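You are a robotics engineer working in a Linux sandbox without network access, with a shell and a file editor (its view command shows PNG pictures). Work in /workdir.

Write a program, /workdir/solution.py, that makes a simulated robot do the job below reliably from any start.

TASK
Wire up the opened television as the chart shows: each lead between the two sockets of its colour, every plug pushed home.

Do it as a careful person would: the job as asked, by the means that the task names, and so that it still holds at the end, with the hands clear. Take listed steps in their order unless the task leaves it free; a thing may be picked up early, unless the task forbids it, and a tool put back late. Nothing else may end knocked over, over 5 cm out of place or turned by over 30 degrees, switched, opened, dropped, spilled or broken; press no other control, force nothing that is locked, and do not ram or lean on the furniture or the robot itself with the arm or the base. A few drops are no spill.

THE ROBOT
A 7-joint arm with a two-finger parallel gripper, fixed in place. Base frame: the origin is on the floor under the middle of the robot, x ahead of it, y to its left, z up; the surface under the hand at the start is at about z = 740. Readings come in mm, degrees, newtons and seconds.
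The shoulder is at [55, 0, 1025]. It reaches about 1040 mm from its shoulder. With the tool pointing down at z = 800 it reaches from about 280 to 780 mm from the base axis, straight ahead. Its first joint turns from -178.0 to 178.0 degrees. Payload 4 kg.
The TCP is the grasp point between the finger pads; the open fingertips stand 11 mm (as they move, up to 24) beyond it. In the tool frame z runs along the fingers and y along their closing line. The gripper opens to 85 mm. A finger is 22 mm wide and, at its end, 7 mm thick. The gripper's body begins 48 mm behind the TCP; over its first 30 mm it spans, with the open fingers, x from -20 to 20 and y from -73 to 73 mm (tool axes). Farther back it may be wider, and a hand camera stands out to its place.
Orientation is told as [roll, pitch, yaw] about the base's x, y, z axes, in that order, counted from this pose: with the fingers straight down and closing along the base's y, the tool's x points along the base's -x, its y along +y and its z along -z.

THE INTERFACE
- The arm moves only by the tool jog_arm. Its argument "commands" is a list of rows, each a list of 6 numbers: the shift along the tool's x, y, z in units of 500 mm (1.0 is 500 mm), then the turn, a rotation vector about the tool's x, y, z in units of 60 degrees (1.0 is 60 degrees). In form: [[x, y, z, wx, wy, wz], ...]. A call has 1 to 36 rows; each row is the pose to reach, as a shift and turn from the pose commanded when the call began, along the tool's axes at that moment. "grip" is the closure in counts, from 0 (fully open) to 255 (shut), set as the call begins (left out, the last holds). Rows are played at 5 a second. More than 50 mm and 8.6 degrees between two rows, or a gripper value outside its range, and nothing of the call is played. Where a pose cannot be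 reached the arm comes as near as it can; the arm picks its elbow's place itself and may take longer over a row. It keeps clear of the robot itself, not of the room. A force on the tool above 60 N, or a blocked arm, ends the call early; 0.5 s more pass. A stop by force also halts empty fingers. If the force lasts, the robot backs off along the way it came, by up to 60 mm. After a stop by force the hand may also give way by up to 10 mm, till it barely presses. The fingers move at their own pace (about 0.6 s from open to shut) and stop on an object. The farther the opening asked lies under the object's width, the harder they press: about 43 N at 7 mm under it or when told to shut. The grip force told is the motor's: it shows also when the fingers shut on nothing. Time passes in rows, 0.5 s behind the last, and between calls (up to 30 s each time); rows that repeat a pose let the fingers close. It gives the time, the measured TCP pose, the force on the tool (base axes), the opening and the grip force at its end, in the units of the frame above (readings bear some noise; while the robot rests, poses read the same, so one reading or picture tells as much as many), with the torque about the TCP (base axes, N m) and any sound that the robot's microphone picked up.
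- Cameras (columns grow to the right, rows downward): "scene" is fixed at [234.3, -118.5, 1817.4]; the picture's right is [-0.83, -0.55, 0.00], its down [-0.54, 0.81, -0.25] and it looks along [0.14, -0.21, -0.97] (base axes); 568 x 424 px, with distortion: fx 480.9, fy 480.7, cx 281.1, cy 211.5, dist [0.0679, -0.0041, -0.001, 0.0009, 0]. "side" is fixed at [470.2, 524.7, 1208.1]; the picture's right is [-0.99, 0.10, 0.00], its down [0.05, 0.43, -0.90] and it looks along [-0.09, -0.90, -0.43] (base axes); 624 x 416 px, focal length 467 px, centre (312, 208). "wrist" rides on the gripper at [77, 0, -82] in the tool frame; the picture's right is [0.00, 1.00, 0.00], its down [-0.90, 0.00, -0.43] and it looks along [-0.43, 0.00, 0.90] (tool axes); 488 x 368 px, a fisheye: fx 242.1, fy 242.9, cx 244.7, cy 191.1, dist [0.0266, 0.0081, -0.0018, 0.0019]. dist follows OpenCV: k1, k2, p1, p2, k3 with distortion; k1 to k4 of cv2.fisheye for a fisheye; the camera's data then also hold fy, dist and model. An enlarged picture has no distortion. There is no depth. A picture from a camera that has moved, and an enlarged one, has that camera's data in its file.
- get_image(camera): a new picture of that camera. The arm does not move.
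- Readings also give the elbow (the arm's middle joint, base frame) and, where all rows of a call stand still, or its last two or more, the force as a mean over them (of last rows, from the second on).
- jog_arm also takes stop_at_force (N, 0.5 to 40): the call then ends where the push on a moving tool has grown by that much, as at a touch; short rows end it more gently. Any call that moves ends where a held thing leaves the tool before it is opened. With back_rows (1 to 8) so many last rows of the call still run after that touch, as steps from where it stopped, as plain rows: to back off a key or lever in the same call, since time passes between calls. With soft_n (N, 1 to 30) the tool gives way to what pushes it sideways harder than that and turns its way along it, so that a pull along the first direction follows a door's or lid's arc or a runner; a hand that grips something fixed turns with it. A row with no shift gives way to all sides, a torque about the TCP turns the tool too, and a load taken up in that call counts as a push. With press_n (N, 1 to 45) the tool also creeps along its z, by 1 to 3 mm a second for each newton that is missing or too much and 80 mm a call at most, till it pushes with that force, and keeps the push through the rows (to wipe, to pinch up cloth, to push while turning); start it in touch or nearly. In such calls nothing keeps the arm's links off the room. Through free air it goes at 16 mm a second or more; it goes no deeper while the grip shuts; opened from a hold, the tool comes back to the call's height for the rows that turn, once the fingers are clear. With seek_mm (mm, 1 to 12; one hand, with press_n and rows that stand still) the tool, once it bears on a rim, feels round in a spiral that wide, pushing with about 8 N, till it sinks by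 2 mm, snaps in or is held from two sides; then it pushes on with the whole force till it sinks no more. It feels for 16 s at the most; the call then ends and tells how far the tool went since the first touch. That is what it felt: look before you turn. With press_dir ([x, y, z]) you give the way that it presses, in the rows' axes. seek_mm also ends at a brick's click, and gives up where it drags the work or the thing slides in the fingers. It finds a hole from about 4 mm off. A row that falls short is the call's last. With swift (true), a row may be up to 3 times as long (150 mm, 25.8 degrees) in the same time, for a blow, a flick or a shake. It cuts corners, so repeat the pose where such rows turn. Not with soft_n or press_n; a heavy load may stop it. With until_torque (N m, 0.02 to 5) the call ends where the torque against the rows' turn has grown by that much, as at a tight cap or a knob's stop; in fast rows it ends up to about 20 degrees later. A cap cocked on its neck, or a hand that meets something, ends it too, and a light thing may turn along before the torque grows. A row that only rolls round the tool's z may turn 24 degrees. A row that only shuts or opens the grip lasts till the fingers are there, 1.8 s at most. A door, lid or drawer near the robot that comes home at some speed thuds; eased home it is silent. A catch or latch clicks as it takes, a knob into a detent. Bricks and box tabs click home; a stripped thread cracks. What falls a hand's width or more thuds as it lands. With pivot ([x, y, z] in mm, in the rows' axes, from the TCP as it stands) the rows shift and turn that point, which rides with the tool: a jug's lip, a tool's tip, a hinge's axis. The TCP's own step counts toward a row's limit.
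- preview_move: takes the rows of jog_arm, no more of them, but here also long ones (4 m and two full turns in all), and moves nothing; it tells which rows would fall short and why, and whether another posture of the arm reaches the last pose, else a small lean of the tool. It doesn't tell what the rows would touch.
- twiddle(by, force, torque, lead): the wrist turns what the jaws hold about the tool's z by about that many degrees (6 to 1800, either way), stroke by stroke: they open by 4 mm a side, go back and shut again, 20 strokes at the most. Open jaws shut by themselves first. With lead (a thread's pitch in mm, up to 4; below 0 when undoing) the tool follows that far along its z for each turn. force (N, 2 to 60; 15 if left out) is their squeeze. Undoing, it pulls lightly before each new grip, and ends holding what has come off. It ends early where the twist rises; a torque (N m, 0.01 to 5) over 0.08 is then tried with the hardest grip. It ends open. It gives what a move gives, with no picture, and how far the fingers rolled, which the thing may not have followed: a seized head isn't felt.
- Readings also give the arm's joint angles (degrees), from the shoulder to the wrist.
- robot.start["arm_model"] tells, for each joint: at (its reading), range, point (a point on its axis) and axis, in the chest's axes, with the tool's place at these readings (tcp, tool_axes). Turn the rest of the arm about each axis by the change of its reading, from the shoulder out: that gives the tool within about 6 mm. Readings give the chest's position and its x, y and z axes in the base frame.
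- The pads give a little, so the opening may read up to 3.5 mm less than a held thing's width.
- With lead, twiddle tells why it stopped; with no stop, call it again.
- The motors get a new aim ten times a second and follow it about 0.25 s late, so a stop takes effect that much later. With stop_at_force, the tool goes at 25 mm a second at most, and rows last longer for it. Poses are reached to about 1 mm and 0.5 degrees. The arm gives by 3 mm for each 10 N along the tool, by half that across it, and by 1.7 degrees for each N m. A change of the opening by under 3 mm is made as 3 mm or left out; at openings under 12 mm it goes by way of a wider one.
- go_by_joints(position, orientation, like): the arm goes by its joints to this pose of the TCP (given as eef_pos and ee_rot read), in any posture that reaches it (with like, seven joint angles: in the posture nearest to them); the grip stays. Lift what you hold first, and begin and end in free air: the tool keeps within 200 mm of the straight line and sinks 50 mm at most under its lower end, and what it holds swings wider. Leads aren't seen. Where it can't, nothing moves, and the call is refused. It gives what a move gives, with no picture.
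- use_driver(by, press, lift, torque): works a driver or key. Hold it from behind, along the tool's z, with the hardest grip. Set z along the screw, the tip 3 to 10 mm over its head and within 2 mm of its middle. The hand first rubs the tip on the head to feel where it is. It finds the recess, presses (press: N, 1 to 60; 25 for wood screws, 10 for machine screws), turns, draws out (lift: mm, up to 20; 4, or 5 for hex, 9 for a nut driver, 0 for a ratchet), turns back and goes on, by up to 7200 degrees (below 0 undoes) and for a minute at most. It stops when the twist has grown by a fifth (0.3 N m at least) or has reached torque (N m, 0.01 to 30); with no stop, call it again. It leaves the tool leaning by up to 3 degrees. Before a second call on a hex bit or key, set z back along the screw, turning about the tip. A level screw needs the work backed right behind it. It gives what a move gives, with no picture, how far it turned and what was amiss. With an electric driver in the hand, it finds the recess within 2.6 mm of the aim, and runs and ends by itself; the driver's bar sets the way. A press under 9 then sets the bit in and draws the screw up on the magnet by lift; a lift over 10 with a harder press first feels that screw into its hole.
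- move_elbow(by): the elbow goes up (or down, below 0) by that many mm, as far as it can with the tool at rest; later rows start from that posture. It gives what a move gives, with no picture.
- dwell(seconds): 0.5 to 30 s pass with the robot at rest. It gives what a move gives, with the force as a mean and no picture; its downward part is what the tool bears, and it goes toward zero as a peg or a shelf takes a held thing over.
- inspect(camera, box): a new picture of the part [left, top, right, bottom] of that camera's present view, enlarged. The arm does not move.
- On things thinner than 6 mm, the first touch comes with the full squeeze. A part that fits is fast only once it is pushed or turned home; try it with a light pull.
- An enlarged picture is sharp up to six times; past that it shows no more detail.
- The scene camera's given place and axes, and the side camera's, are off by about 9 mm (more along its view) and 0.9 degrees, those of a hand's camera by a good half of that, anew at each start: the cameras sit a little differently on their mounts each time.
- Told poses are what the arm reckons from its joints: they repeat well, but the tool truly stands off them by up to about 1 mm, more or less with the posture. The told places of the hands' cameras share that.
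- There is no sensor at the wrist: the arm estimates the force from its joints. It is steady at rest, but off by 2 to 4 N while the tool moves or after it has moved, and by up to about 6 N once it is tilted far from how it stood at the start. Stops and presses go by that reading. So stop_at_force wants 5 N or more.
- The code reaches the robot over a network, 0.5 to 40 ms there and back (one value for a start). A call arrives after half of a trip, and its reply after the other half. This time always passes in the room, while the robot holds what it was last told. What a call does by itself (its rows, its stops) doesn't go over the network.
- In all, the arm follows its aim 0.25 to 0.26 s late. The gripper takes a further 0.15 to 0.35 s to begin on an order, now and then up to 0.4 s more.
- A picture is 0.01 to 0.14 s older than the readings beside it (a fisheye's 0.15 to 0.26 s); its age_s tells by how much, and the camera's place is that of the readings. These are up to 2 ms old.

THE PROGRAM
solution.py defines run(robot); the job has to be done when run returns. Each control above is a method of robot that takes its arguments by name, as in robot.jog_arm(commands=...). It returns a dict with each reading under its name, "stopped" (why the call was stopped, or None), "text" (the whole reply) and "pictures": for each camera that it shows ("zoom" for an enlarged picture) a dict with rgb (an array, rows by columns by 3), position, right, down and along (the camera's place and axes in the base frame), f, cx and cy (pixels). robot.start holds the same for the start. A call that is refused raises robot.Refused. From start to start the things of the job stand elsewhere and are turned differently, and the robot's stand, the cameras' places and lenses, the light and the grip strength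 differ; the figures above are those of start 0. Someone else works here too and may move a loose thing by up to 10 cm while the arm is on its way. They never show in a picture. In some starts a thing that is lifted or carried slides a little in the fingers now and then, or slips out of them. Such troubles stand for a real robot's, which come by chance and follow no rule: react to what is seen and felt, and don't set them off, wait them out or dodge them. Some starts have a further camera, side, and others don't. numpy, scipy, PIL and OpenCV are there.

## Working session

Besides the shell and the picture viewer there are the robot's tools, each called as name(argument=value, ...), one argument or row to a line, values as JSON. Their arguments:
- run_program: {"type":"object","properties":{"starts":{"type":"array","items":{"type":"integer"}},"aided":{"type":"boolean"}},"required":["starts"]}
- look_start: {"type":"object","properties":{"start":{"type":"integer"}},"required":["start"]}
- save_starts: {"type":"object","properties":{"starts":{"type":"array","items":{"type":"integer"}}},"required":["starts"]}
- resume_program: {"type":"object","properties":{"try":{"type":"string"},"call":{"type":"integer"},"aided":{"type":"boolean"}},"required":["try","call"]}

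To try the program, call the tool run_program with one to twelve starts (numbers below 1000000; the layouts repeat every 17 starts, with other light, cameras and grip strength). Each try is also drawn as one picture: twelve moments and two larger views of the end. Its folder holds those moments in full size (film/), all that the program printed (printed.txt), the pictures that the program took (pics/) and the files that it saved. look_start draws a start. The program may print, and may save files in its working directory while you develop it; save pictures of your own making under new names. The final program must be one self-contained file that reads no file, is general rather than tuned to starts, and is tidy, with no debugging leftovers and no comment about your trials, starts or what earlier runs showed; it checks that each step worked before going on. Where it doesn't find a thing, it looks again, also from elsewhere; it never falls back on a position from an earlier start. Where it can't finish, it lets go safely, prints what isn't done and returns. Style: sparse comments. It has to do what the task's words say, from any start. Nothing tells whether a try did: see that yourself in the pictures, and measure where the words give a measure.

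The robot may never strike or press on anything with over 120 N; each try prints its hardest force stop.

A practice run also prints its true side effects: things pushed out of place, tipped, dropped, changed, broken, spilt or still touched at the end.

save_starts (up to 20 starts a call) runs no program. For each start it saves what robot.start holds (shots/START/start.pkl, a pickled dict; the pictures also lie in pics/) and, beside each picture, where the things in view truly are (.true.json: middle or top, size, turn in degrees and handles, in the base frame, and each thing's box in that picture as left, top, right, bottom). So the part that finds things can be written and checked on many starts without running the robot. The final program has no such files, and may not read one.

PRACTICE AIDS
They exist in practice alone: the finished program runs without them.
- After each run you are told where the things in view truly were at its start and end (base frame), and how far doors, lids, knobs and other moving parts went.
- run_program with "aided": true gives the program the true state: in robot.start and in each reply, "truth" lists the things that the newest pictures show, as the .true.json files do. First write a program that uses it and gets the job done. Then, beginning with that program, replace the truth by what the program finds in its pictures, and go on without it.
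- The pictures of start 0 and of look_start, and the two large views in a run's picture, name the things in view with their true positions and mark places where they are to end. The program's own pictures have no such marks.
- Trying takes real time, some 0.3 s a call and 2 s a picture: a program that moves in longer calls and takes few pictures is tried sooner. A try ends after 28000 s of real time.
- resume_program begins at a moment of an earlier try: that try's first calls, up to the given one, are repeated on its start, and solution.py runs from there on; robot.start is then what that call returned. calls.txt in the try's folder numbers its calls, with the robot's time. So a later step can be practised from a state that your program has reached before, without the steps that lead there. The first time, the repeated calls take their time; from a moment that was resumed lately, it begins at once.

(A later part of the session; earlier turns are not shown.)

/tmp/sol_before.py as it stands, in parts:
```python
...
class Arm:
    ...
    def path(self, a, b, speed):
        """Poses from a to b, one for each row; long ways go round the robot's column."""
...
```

```bash
cd /workdir && cat src/h_job.py src/z_run.py
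```

```text
# Where to look for loose plugs: the middle and the half sizes of each zone, the plugs' height there, the camera's y.
Zone = collections.namedtuple('Zone', 'x y half level stand')
INSIDE = [Zone(0, 0, (200, 235), 8, stand) for stand in (0, -140, 140)]
BESIDE = [Zone(50, side * 400, (270, 240), TABLE + 7, side * 352) for side in (1, -1)]
BEYOND = [Zone(100, side * 620, (300, 260), TABLE + 7, side * 546) for side in (1, -1)]
# Stand-ins for a plug that cannot be made out, its cord running over an edge of the set or up to the sockets.
STAND_INS = ([Pose([end * (RIM + 22), y, 0], turn(90 - 90 * end)) for end in (1, -1) for y in range(-100, 101, 20)]
             + [Pose([x, side * FACE, 8], turn(90 * side)) for side in (1, -1) for x in range(-120, 121, 20)])
# Small turns (roll, pitch, yaw) that work a pushed plug past the rim of its socket.
ROCKING = ((0, -2, 0), (2, -2, 1), (0, 0, 1.5), (-2, 1, 0), (0, 0, -1.5), (2, -2, -1), (-2, -2, 0), (0, -1, 0))


class Job:
    def __init__(self, robot):
        self.arm, self.tv, self.bare, self.home = Arm(robot), None, {}, set()
        self.tries, self.misses = collections.Counter(), collections.defaultdict(list)
        self.holding, self.pinches, self.tipping = None, [], TIPPING

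    def height(self, z):
        return self.tv.p[2] + z

    def facing(self, x, y, z, yaw):
        return self.tv * Pose([x, y, z], turn(yaw))

    def seat(self, side, colour):
        return self.tv * socket_pose(side, colour)

    def overhang(self, side, colour):
        """Where the free end of a lead comes to lie when it has been laid across from the other socket."""
        x = min(socket_pose(-side, colour).p[0], FAR_LIMIT)
        return self.facing(x, side * (SPAN - FACE + SHOULDER), 17, 90 * side)

    def over_set(self, *points):
        return (np.abs(self.tv.into(points)[:, :2]) < (RIM, 200)).all(-1).any()

    def plan(self, colour, plug, bumps=NO_BUMPS):
        return plan_grasp(self.arm, self.tv, colour, plug, bumps, self.home)

    def first_side(self, colour):
        """The socket to begin with, so that the free end comes to lie clear of tall parts."""
        return min(ROWS, key=lambda side: max(self.plan(colour, self.overhang(-side, colour).shift(y=drift)).cost
                                              for drift in (-12, 0, 12)) - 2 * side)

    def open_sides(self, colour):
        return [side for side in ROWS if (side, colour) not in self.home]

    def failures(self, colour, plug):
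        """The plug's poses in the attempts that failed at about this place."""
        return [miss for miss in self.misses[colour] if np.linalg.norm((miss.p - plug.p)[:2]) < 15]

    def doubt(self, colour, plug):
        return len(self.failures(colour, plug))

    def roll(self, colour, plug):
        return max((miss.angles()[2] for miss in self.failures(colour, plug)), key=abs, default=0)

    def overview(self, zone):
        arm, (x, y, _, level, stand) = self.arm, zone
        arm.travel(arm.drawn_in(self.facing(x - 50, stand, level + 293, 180)), self.height(170), rest=2, opening=85)
        arm.raise_elbow()
        return arm.look(self.tv.out([0.6 * x, y, level]), 230 if y else 250)

    def survey(self, zone, colours):
        """The leads that have a loose plug in a zone."""
        view, tv, (x, y, half, level, stand) = self.overview(zone), self.tv, zone
        if zone in INSIDE:
            view.discount(self.bare[zone], tv)

        def within(X):
            q = tv.into(X)[..., :2]
            if zone in INSIDE:
                return (np.abs(q - (0, stand / 8)) < (190, 200)).all(-1)
            return (q[..., 0] > -190) & (np.abs(q) > (190, 218)).any(-1)

        def lowered(plug):
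            z = np.interp(abs(tv.into(plug.p)[0]), (RIM, RIM + 16), (level, min(level, TABLE + 12)))
            return Pose(view.ground(view.project(plug.p), self.height(z)), plug.R)

        leads = []
        for colour in colours:
            anchors = [self.seat(side, colour) for side in ROWS if (side, colour) in self.home]
            found = spot_plugs(view, colour, tv.shift(x, y, level), half, within, anchors)
            found = [(score, lowered(plug)) for score, plug in found]
            found = [(score - 0.1 * self.doubt(colour, p), p) for score, p in found if self.doubt(colour, p) < 6]
            if found:
                leads.append(Lead(view, colour, sorted(found, key=lambda f: -f[0]), anchors))
            if anchors and zone in INSIDE:
                strays = [Lead(view, colour, [(0.4, tv * end)], anchors) for end in STAND_INS]
                leads += [lead for lead in strays if len(lead.cord)]
        if zone in INSIDE and not leads:
            self.glance(view)
        return leads

    def glance(self, view):
        """Looks closer at the plugs that were home and do not show in an overview."""
        for side, colour in sorted(self.home):
            top = grid(self.seat(side, colour).shift(-4), 6, 3, 1, HALF_HEIGHT)
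            if sample(view.share(colour), view.project(top)).mean() < 0.25:
                self.secure(side, colour)

    def measure(self, colour, guess, spread):
        """Looks at a plug from above, on either side, and from behind."""
        arm, views, yaw = self.arm, [], guess.angles()[0]
        self.misses[colour].append(guess)
        for distance, slant, aside in ((165, 0, 40), (165, 0, -40), (185, 30, 0)):
            pose = vantage(guess.p, yaw, distance, slant, 0, aside)
            arm.travel(arm.drawn_in(pose.lift(max(0, self.height(55) - pose.p[2]))), self.height(70), rest=2,
                       opening=WIDTH[colour] + 12)
            views.append(arm.look(guess.p, 26 + spread))
        points = lattice(Pose(guess.p, turn(yaw)), spread, spread, np.arange(-0.8 * spread, spread, 1.5), 1.5)
        tilts, fits = list(itertools.product(range(-24, 25, 8), (-12, 0, 12, 24), (-25, 0, 25, 90))), []
        for heading in (yaw, yaw + 180):
            found = search_plug(views, colour, points, [turn(heading + a, b, c) for a, b, c in tilts], 6)
            fits += [(score, *fit_plug(views, pose, colour)) for score, pose in found]
        score, plug, agreement = max(fits, key=lambda fit: fit[0] + fit[2])
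        sockets = [self.seat(side, colour).out([SHOULDER + SOCKET_DEPTH / 2, 0, 0]) for side in ROWS]
        if score < 0.55 or agreement < 0.45 or np.linalg.norm(sockets - plug.p, axis=1).min() < 9:
            raise Mishap('the %s plug is not where it was seen' % colour)
        if abs(plug.angles()[2]) > 90:
            plug = plug * Pose(np.zeros(3), turn(0, 0, 180))
        # This stands as a failure until the plug has been moved.
        self.misses[colour][-1:] = [plug, plug]
        return plug

    def take(self, colour, plug, grasp):
        """Grips a plug; gives its pose in the hand."""
        arm, skew = self.arm, abs((grasp.hand.inverse() * plug).angles()[2])
        if skew > 27:
            raise Mishap('the %s plug lies on its side' % colour)
        if grasp.hand.into(plug.p)[2] - skew / 4 < -28.5:
            raise Mishap('there is no room for the fingers beside the %s plug' % colour)
        arm.travel(grasp.hand.shift(z=28), self.height(60), speed=25, opening=grasp.opening)
        arm.move(grasp.hand, speed=5, rest=1, stop_at_force=12)
        short = grasp.hand.into(arm.pose.p)[2]
        if arm.pose.into(plug.p)[2] < -28.5 or not arm.near(grasp.hand.shift(z=short), 3, 3):
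            raise Mishap('the fingers met something beside the %s plug' % colour)
        if short > 1.5:
            arm.move(arm.pose.shift(z=1 if arm.stopped else short), rest=1)
        arm.grip(0)
        if not -2 < arm.gap - WIDTH[colour] < 3.5:
            raise Mishap('the fingers did not close on the %s plug' % colour)
        self.holding = WIDTH[colour]
        seen = arm.pose.inverse() * plug
        _, pitch, roll = seen.angles()
        askew = max(arm.gap - WIDTH[colour] - 0.2, 0) * 5
        return Pose(seen.p * [1, 0, 1], turn(0, pitch, np.clip(roll, -askew, askew)))

    def pinch(self, lead, plug):
        """Grips the cord behind a plug that cannot be taken; gives the plug's place in the hand, were it straight."""
        arm, grasp = self.arm, plan_pinch(self.arm, self.tv, lead, plug, self.home, self.pinches)
        self.misses[lead.colour].append(plug)
        self.pinches.append(grasp.hand.p)
        arm.travel(grasp.hand.lift(35), self.height(70), speed=25, opening=grasp.opening)
        arm.move(grasp.hand.lift(-1.5), speed=4, rest=1, stop_at_force=7)
        arm.move(arm.pose.lift(0.7), rest=1)
        arm.grip(0)
        if not 0.3 < arm.gap < 2 * CORD + 0.2:
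            raise Mishap('the fingers did not close on the %s cord' % lead.colour)
        self.holding = 2 * CORD
        return Pose([lead.length_to(plug, arm.pose.p), 0, CORD - FINGERTIP])

    def held(self, colour, hold, view=None):
        """Checks how the plug sits between the fingers."""
        hold, agreement = fit_held(view or self.arm.look((self.arm.pose * hold).p, 28), hold, colour)
        if agreement < 0.42 or abs(hold.angles()[1]) > 18:
            raise Mishap('the %s plug sits badly in the fingers' % colour)
        return hold

    def clear(self, hand):
        return hand.lift(max(0, 3 + intrusion(self.tv, hand.out(hand_points(self.arm.gap)), self.home)))

    def carry(self, colour, *goals, **options):
        if not self.arm.move(*goals, **options) or self.arm.gap < self.holding - 4:
            del self.misses[colour][-1:]
            raise Mishap('the %s lead was lost or caught on the way' % colour)
        self.misses[colour].clear()
        self.pinches.clear()

    def let_go(self, rise=45):
        """Opens and withdraws; a hand that leans far is set upright first, or a cord would stay on its finger."""
        arm, self.holding = self.arm, None
        arm.grip(arm.gap + 7)
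        if arm.pose.R[2, 2] < 0.75:
            arm.move(Pose(arm.pose.out([0, 0, 8 - FINGERTIP]), turn(arm.pose.angles()[0])).lift(FINGERTIP), speed=12)
        arm.move(arm.pose.shift(z=20), arm.pose.lift(rise), speed=12, rest=1)

    def put_down(self):
        """Lowers whatever the hand still holds, lets go and rises."""
        arm = self.arm
        if self.holding and arm.gap > self.holding - 3.7:
            under = np.vstack([hand_points(arm.gap), grid(Pose([7.5, 0, -26]), 14, 8, 4).reshape(-1, 3)])
            room = -intrusion(self.tv, arm.pose.out(under), self.home)
            if room > 3:
                arm.move(arm.pose.lift(2 - room), speed=5, stop_at_force=8)
        self.let_go(max(45, self.height(90) - arm.pose.p[2]))

    def set_aside(self, colour, plug, hold, bumps):
        """Lays a held plug down where the fingers can get at it better; held by its cord, it is drawn there."""
        flat = Pose(np.r_[plug.p[:2], self.height(TABLE + HALF_HEIGHT)], turn(plug.angles()[0]))
        along = (0, -12, 15) if hold.p[0] < 20 else (-50, -70)
        places = [flat.shift(x, y) for x in along for y in (-45, 45, -25, 25)]
        place = min(places, key=lambda p: self.plan(colour, p, bumps).cost + max(0, -150 - self.tv.into(p.p)[0]))
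        place = self.arm.leaned(place.lift(2) * hold.inverse())
        self.carry(colour, self.arm.pose.lift(14), place.lift(16), place, speed=8, rest=1)
        self.let_go()

    def lift(self, colour, hold, towards):
        """Peels the lead off the table till it hangs free."""
        arm, start = self.arm, self.arm.pose
        way = unit((towards - start.p) * [1, 1, 0])
        level = turn(start.angles()[0]) @ hold.R.T
        places = self.tv.into([start.p + along * way + up * UP for along, up in arc()[1:]])
        places[:, 0] = np.minimum(places[:, 0], max(self.tv.into(start.p)[0], 90))
        places[:, 2] = np.minimum(places[:, 2], CARRY)
        x, y, _ = places[-1]
        poses = [arm.drawn_in(Pose(self.tv.out(p), level)) for p in [*places, (x, y, CARRY), (min(x, 20), y, CARRY)]]
        self.carry(colour, start.lift(10), speed=5, stop_at_force=15)
        # Within the set it may catch on a lead that is plugged in.
        gently = dict(stop_at_force=9 + self.tries[colour] / 2) if self.over_set(start.p, towards) else {}
        self.carry(colour, *poses, speed=30, **gently)

    def lay(self, colour, hold, side):
        """Brings the hanging lead over the television and lays it across, its held plug before the socket."""
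        front = self.seat(side, colour).shift(x=-STANDOFF)
        slant = front.into(self.overhang(-side, colour).p)[1] / arc()[-1, 0]
        plugs = [front.shift(4 - along, slant * along, up) for along, up in arc()[:1:-1]] + [front.shift(-1, 0, 26)]
        x, y, _ = self.tv.into(plugs[0].p)
        above = [self.facing(at, y, CARRY - DEPTH, 90 * side) for at in (min(x, 0), x)]
        self.carry(colour, *[plug * hold.inverse() for plug in above], speed=35, rest=3)
        self.carry(colour, *[self.clear(plug * hold.inverse()) for plug in plugs], speed=16)

    def awkward(self, hand):
        """Whether the wrist would be at the chart, and how far out of reach."""
        return self.tv.into(hand.shift(z=self.arm.wrist).p)[0] > 230, abs(self.arm.excess(hand)) // 40

    def take_by_cord(self, lead, plug, side, other=None):
        """Lays a lead across the television; `other` is where its other plug lies, unless that is home."""
        colour, roll = lead.colour, self.roll(lead.colour, plug)
        hold = self.pinch(lead, plug)
        # The hand rolls so that the plug will lie flat; one that lay on its side is tipped each way in turn.
        self.tipping = -self.tipping
        roll = self.tipping if abs(roll) > 82 else np.clip(roll, -TIPPING, TIPPING)
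        if other is None:
            self.lay_over(colour, hold, side, roll)
        else:
            rolled = hold.nudge([0, 0, 0, roll, 0, 0])
            self.lift(colour, hold, other)
            side = min((side, -side), key=lambda s: self.awkward(self.seat(s, colour) * rolled.inverse()))
            self.lay(colour, rolled, side)
            self.put_down()

    def bring(self, colour, hold, side, height, *places):
        """Raises the free end of a plugged-in lead, with some slack, and takes it through these places."""
        arm, plug = self.arm, self.arm.pose * hold
        slack = unit((self.seat(-side, colour).p - plug.p) * [1, 1, 0])
        high = Pose(np.r_[(plug.p + max(25, height / 2) * slack)[:2], self.height(height)], turn(plug.angles()[0]))
        self.carry(colour, Pose(arm.pose.p + 6 * slack + 14 * UP, arm.pose.R), speed=6, stop_at_force=15)
        self.carry(colour, *[self.clear(place * hold.inverse()) for place in (high, *places)], speed=12)

    def lay_over(self, colour, hold, side, roll=0):
        """Lays the free end of a plugged-in lead beyond the sockets, where the fingers can get at it."""
        place = self.overhang(side, colour)
        place = min((place.shift(y=y) for y in (0, -12, 12)), key=lambda p: round(self.plan(colour, p).cost))
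        height = np.interp(hold.p[0], (30, 70, 125, 170), (50, 72, 45, 22))
        # A cord that is held far from its plug draws that along only if it is swung inwards.
        root, swing = self.seat(-side, colour).shift(BACK), np.interp(hold.p[0], (70, 100, 150), (0, 25, 55))
        inwards = side * np.sign(self.tv.into(self.arm.pose.p)[0])
        place = root.nudge([0, 0, 0, 0, 0, inwards * swing]) * root.inverse() * place.shift(-swing / 4)
        end = place.shift(-7, 0, 8)
        self.bring(colour, hold, side, height, place.shift(7 - height / 2, 0, height - 17), end)
        hand = min((end * hold.nudge([0, 0, 0, angle, 0, 0]).inverse() for angle in (roll, 0)), key=self.awkward)
        self.carry(colour, self.clear(hand), speed=12)
        self.let_go()

    def press(self, way, newtons, rows, tip=None):
        """Pushes along that way, rocking about the plug's tip if that is given; gives how far the hand has come."""
        options = dict(press_n=newtons, press_dir=(FLIP @ self.arm.pose.R.T @ way).tolist())
        poses = [self.arm.pose] * rows
        if tip is not None:
            poses = [(self.arm.pose * tip).nudge([0, 0, 0, *rock]) * tip.inverse() for rock in ROCKING]
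            poses += poses[-1:] * rows
        self.arm.play(poses, **options)
        return self.arm.pose.p @ way

    def push_in(self, seat, hold, forces):
        """Pushes until the nose has sunk in; gives where it touched and how far it went from there."""
        way = seat.R[:, 0]
        touch = self.press(way, 6, 5)
        contact = seat.into((self.arm.pose * hold).out([TIP, 0, 0]))[0] - SHOULDER
        travel = self.press(way, 26, 6) - touch
        for newtons in forces:
            if travel < 5.3:
                travel = self.press(way, newtons, 4, hold.shift(TIP)) - touch
        return contact, self.press(way, 2, 4) - touch

    def insert(self, colour, hold, side):
        """Lines the held plug up with its socket and pushes it in, harder and off centre only if it must."""
        arm, seat, travel = self.arm, self.seat(side, colour), 0
        for attempt, (aside, up) in enumerate(((0, 0), (0, 0), (0, 1.5), (0, -1.5), (1.2, 0), (-1.2, 0), (0, 0))):
            self.carry(colour, seat.shift(-STANDOFF) * hold.inverse(), speed=5, rest=2, stop_at_force=12)
            view = arm.look(seat.out([-5, 0, 0]), 30)
            hold = self.held(colour, hold, view)
            found, agreement = fit_socket(view, seat, colour, arm.pose * hold)
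            if agreement > 0.45:
                seat = found
            if not (-27 < hold.p[2] < -12 and 2 < hold.p[0] < 15):
                break
            self.carry(colour, seat.shift(SHOULDER - TIP - 2, aside, up + 0.2) * hold.inverse(), speed=4, rest=2)
            contact, travel = self.push_in(seat, hold, (26, 33, 42)[:1 + (attempt > 0) + (attempt > 5)])
            slip = (fit_held(arm.look((arm.pose * hold).p, 28), hold, colour, True)[0].p - hold.p)[0] / 0.6
            travel += min(slip + 0.7, 0)
            if travel > 3.5:
                break
            if abs(contact - 0.3) > 2:
                # The touch tells the plug's distance from the camera, which the picture leaves open.
                sight = hold.p - CAMERA
                hold = Pose(hold.p - sight * np.clip(contact - 0.3, -4, 4) / sight[0], hold.R)
            self.carry(colour, arm.pose.shift(x=-9), speed=3, rest=1)
        if travel <= 3.5:
            raise Mishap('the %s plug does not go in' % colour)
        self.let_go()
        self.secure(side, colour)

    def gape(self, side, colour):
        arm, seat = self.arm, self.seat(side, colour)
        arm.travel(arm.drawn_in(vantage(seat.p, seat.angles()[0], 155, 0)), self.height(70), speed=30, rest=2)
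        return fit_joint(arm.look(seat.p, 32), seat, colour)

    def secure(self, side, colour):
        """Looks whether a plug is home and pushes it again if it is not quite."""
        seat = self.seat(side, colour)
        self.home.discard((side, colour))
        gape = self.gape(side, colour)
        for newtons in (33, 38, 44):
            if gape is None or not (0.9 if newtons < 35 else 1.2) < gape < 6:
                break
            plug = seat.shift(-gape)
            hold = self.take(colour, plug, self.plan(colour, plug))
            self.press(seat.R[:, 0], newtons, 5, hold.shift(TIP))
            self.press(seat.R[:, 0], 2, 4)
            self.let_go()
            gape = self.gape(side, colour)
        if gape is None or gape > 1.2:
            raise Mishap('the %s plug is not home' % colour)
        self.home.add((side, colour))
        if not self.open_sides(colour):
            self.tries[colour] = 0

    def reseat(self, colour, plug):
        """Draws out a plug that sticks in its socket and puts it in anew; False if it is not in a socket."""
        for side in self.open_sides(colour):
            seat = self.seat(side, colour)
            if (np.abs(seat.into(plug.p)) < (6.5, 3, 3)).all():
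                with contextlib.suppress(Mishap):
                    self.secure(side, colour)
                    return True
                hold = self.take(colour, plug, self.plan(colour, plug))
                self.carry(colour, self.arm.pose.shift(x=-9), speed=3, rest=1)
                self.insert(colour, hold, side)
                return True
        return False

    def begin(self, leads):
        """Takes the lead that comes away most easily and plugs in one end."""
        options = []
        for lead in leads:
            bumps = np.vstack([NO_BUMPS] + [other.bumps() for other in leads if other is not lead])
            for k, plug in enumerate(lead.plugs):
                doubt = self.doubt(lead.colour, plug)
                cost = self.plan(lead.colour, plug, bumps).cost if doubt < 2 else 12
                if self.over_set(plug.p):
                    cost += 80 * lead.crowd(plug.shift(-7), WIDTH[lead.colour] + 8)
                cost += 55 * lead.covered + 30 * ramp(lead.clarity, 1.0, 0.6) + 2 * self.tries[lead.colour] + 10 * doubt
                options.append((cost, lead, k, bumps))
        _, lead, k, bumps = min(options, key=lambda option: option[0])
        colour, plug, side = lead.colour, lead.plugs[k], self.first_side(lead.colour)
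        other = lead.plugs[1 - k].p if len(lead.plugs) > 1 else plug.out([-SPAN, 0, 0])
        self.tries[colour] += 1
        on_table = self.tv.into(plug.p)[2] < -20
        if self.doubt(colour, plug) >= 2:
            if on_table and abs(self.roll(colour, plug)) < TIPPING and self.tries[colour] < 10:
                self.set_aside(colour, plug, self.pinch(lead, plug), bumps)
            else:
                self.take_by_cord(lead, plug, side, other)
            return
        plug = self.measure(colour, plug, 12 if on_table else 20)
        if self.reseat(colour, plug):
            return
        hold = self.take(colour, plug, self.plan(colour, plug, bumps))
        if on_table and hold.p[2] < -DEPTH - 4.8:
            self.set_aside(colour, plug, hold, bumps)
            return
        hold = self.held(colour, hold)
        self.lift(colour, hold, other)
        self.lay(colour, hold, side)
        self.insert(colour, hold, side)

    def locate(self, side, colour):
        """Searches for the free end of a lead whose other end is home."""
        leads = []
        for zone in INSIDE + BESIDE:
            leads += [lead for lead in self.survey(zone, [colour])
                      if np.linalg.norm(lead.plugs[0].p - self.seat(-side, colour).p) < SPAN + 30]
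            if any(lead.clarity + 0.1 * self.doubt(colour, lead.plugs[0]) > 0.55 for lead in leads):
                break
        if not leads:
            self.misses[colour].clear()
            raise Mishap('the free end of the %s lead is not to be seen' % colour)
        return max(leads, key=lambda lead: lead.clarity)

    def finish(self, colour):
        """Plugs in the second end of a lead."""
        (side,), plug = self.open_sides(colour), None
        self.tries[colour] += 1
        if not self.misses[colour]:
            with contextlib.suppress(Mishap):
                plug = self.measure(colour, self.overhang(side, colour), 20)
        if plug is None:
            self.secure(-side, colour)
            lead = self.locate(side, colour)
            if self.doubt(colour, lead.plugs[0]) >= 2 or abs(self.tv.into(lead.plugs[0].p)[0]) > RIM + 8:
                self.take_by_cord(lead, lead.plugs[0], side)
                return
            plug = self.measure(colour, lead.plugs[0], 20)
        if self.reseat(colour, plug):
            return
        hold = self.take(colour, plug, self.plan(colour, plug))
        try:
            hold = self.held(colour, hold)
            self.bring(colour, hold, side, 36, self.seat(side, colour).shift(-STANDOFF, 0, 26))
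            self.insert(colour, hold, side)
        except Mishap:
            if self.holding and self.arm.gap > self.holding - 4:
                self.lay_over(colour, hold, side)
            raise

    def review(self):
        for side, colour in sorted(self.home, key=lambda socket: tuple(socket_pose(*socket).p[1::-1])):
            self.secure(side, colour)

    def step(self, zones):
        """Does the next thing that is to be done; False if there is none."""
        pending = sorted((c for c in WIDTH if self.open_sides(c) and self.tries[c] < 28), key=lambda c: self.tries[c])
        half_done = [c for c in pending if len(self.open_sides(c)) == 1]
        loose = [c for c in pending if c not in half_done]
        if half_done and (self.tries[half_done[0]] < 12 or not loose):
            self.finish(half_done[0])
            return True
        for least, inside in ((1.15, INSIDE[:1]), (0.8, INSIDE[1:])) if loose else ():
            for zone in inside + zones:
                leads = [lead for lead in self.survey(zone, loose) if lead.clarity > (0.6 if zone in INSIDE else least)]
                if leads:
                    zones.sort(key=lambda other: other is not zone)
                    self.begin(leads)
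                    return True
        for colour in loose:
            self.tries[colour] += 10
            self.misses[colour].clear()
        return bool(pending)

    def work(self):
        self.tv, zones = find_television(self.arm), BESIDE + BEYOND
        self.bare = {zone: self.overview(zone) for zone in INSIDE[::-1]}
        for _ in range(120):
            try:
                if not self.step(zones):
                    self.review()
                    return
            except (Mishap, self.arm.robot.Refused) as mishap:
                print('Trying again:', mishap)
                self.put_down()

    def withdraw(self):
        if self.holding:
            self.put_down()
        if self.tv:
            self.arm.travel(self.arm.drawn_in(self.facing(-50, 0, 300, 180)), self.height(170), opening=85)


def run(robot):
    job = Job(robot)
    for stage in (job.work, job.withdraw):
        try:
            stage()
        except (Mishap, robot.Refused) as mishap:
            print('Stopped:', mishap)
    missing = ['%s %s' % ('left' if side > 0 else 'right', colour) for side, colour in SOCKETS
               if (side, colour) not in job.home]
    print('Not done, no plug is home in these sockets: ' + ', '.join(missing) if missing else 'All 14 plugs are home.')
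```

```bash
cd /workdir && cat > ends.py <<'EOF'
import sys,glob,cv2,numpy as np,os
# rows: one try each; the last 14 zooms (final review)
rows=[]
for run in sys.argv[2:]:
    fs=sorted(glob.glob('runs/%s/pics/*_zoom.png'%run),key=lambda f:int(os.path.basename(f).split('_')[0]))[-14:]
    ims=[]
    for f in fs:
        im=cv2.imread(f); h,w=im.shape[:2]; s=min(h,w)
        im=im[(h-s)//2:(h+s)//2,(w-s)//2:(w+s)//2]
        ims.append(cv2.resize(im,(112,112),interpolation=cv2.INTER_AREA))
    row=np.hstack(ims); cv2.putText(row,run[9:],(2,12),0,.45,(0,255,255)); rows.append(row)
cv2.imwrite(sys.argv[1],np.vstack(rows))
EOF
python3 ends.py v/ends_a.png $(for k in 00 01 02 03 04 05; do echo 044_start408$k; done); python3 ends.py v/ends_b.png $(for k in 06 07 08 09 10 11; do echo 044_start408$k; done)
```

```text
(no output)
```

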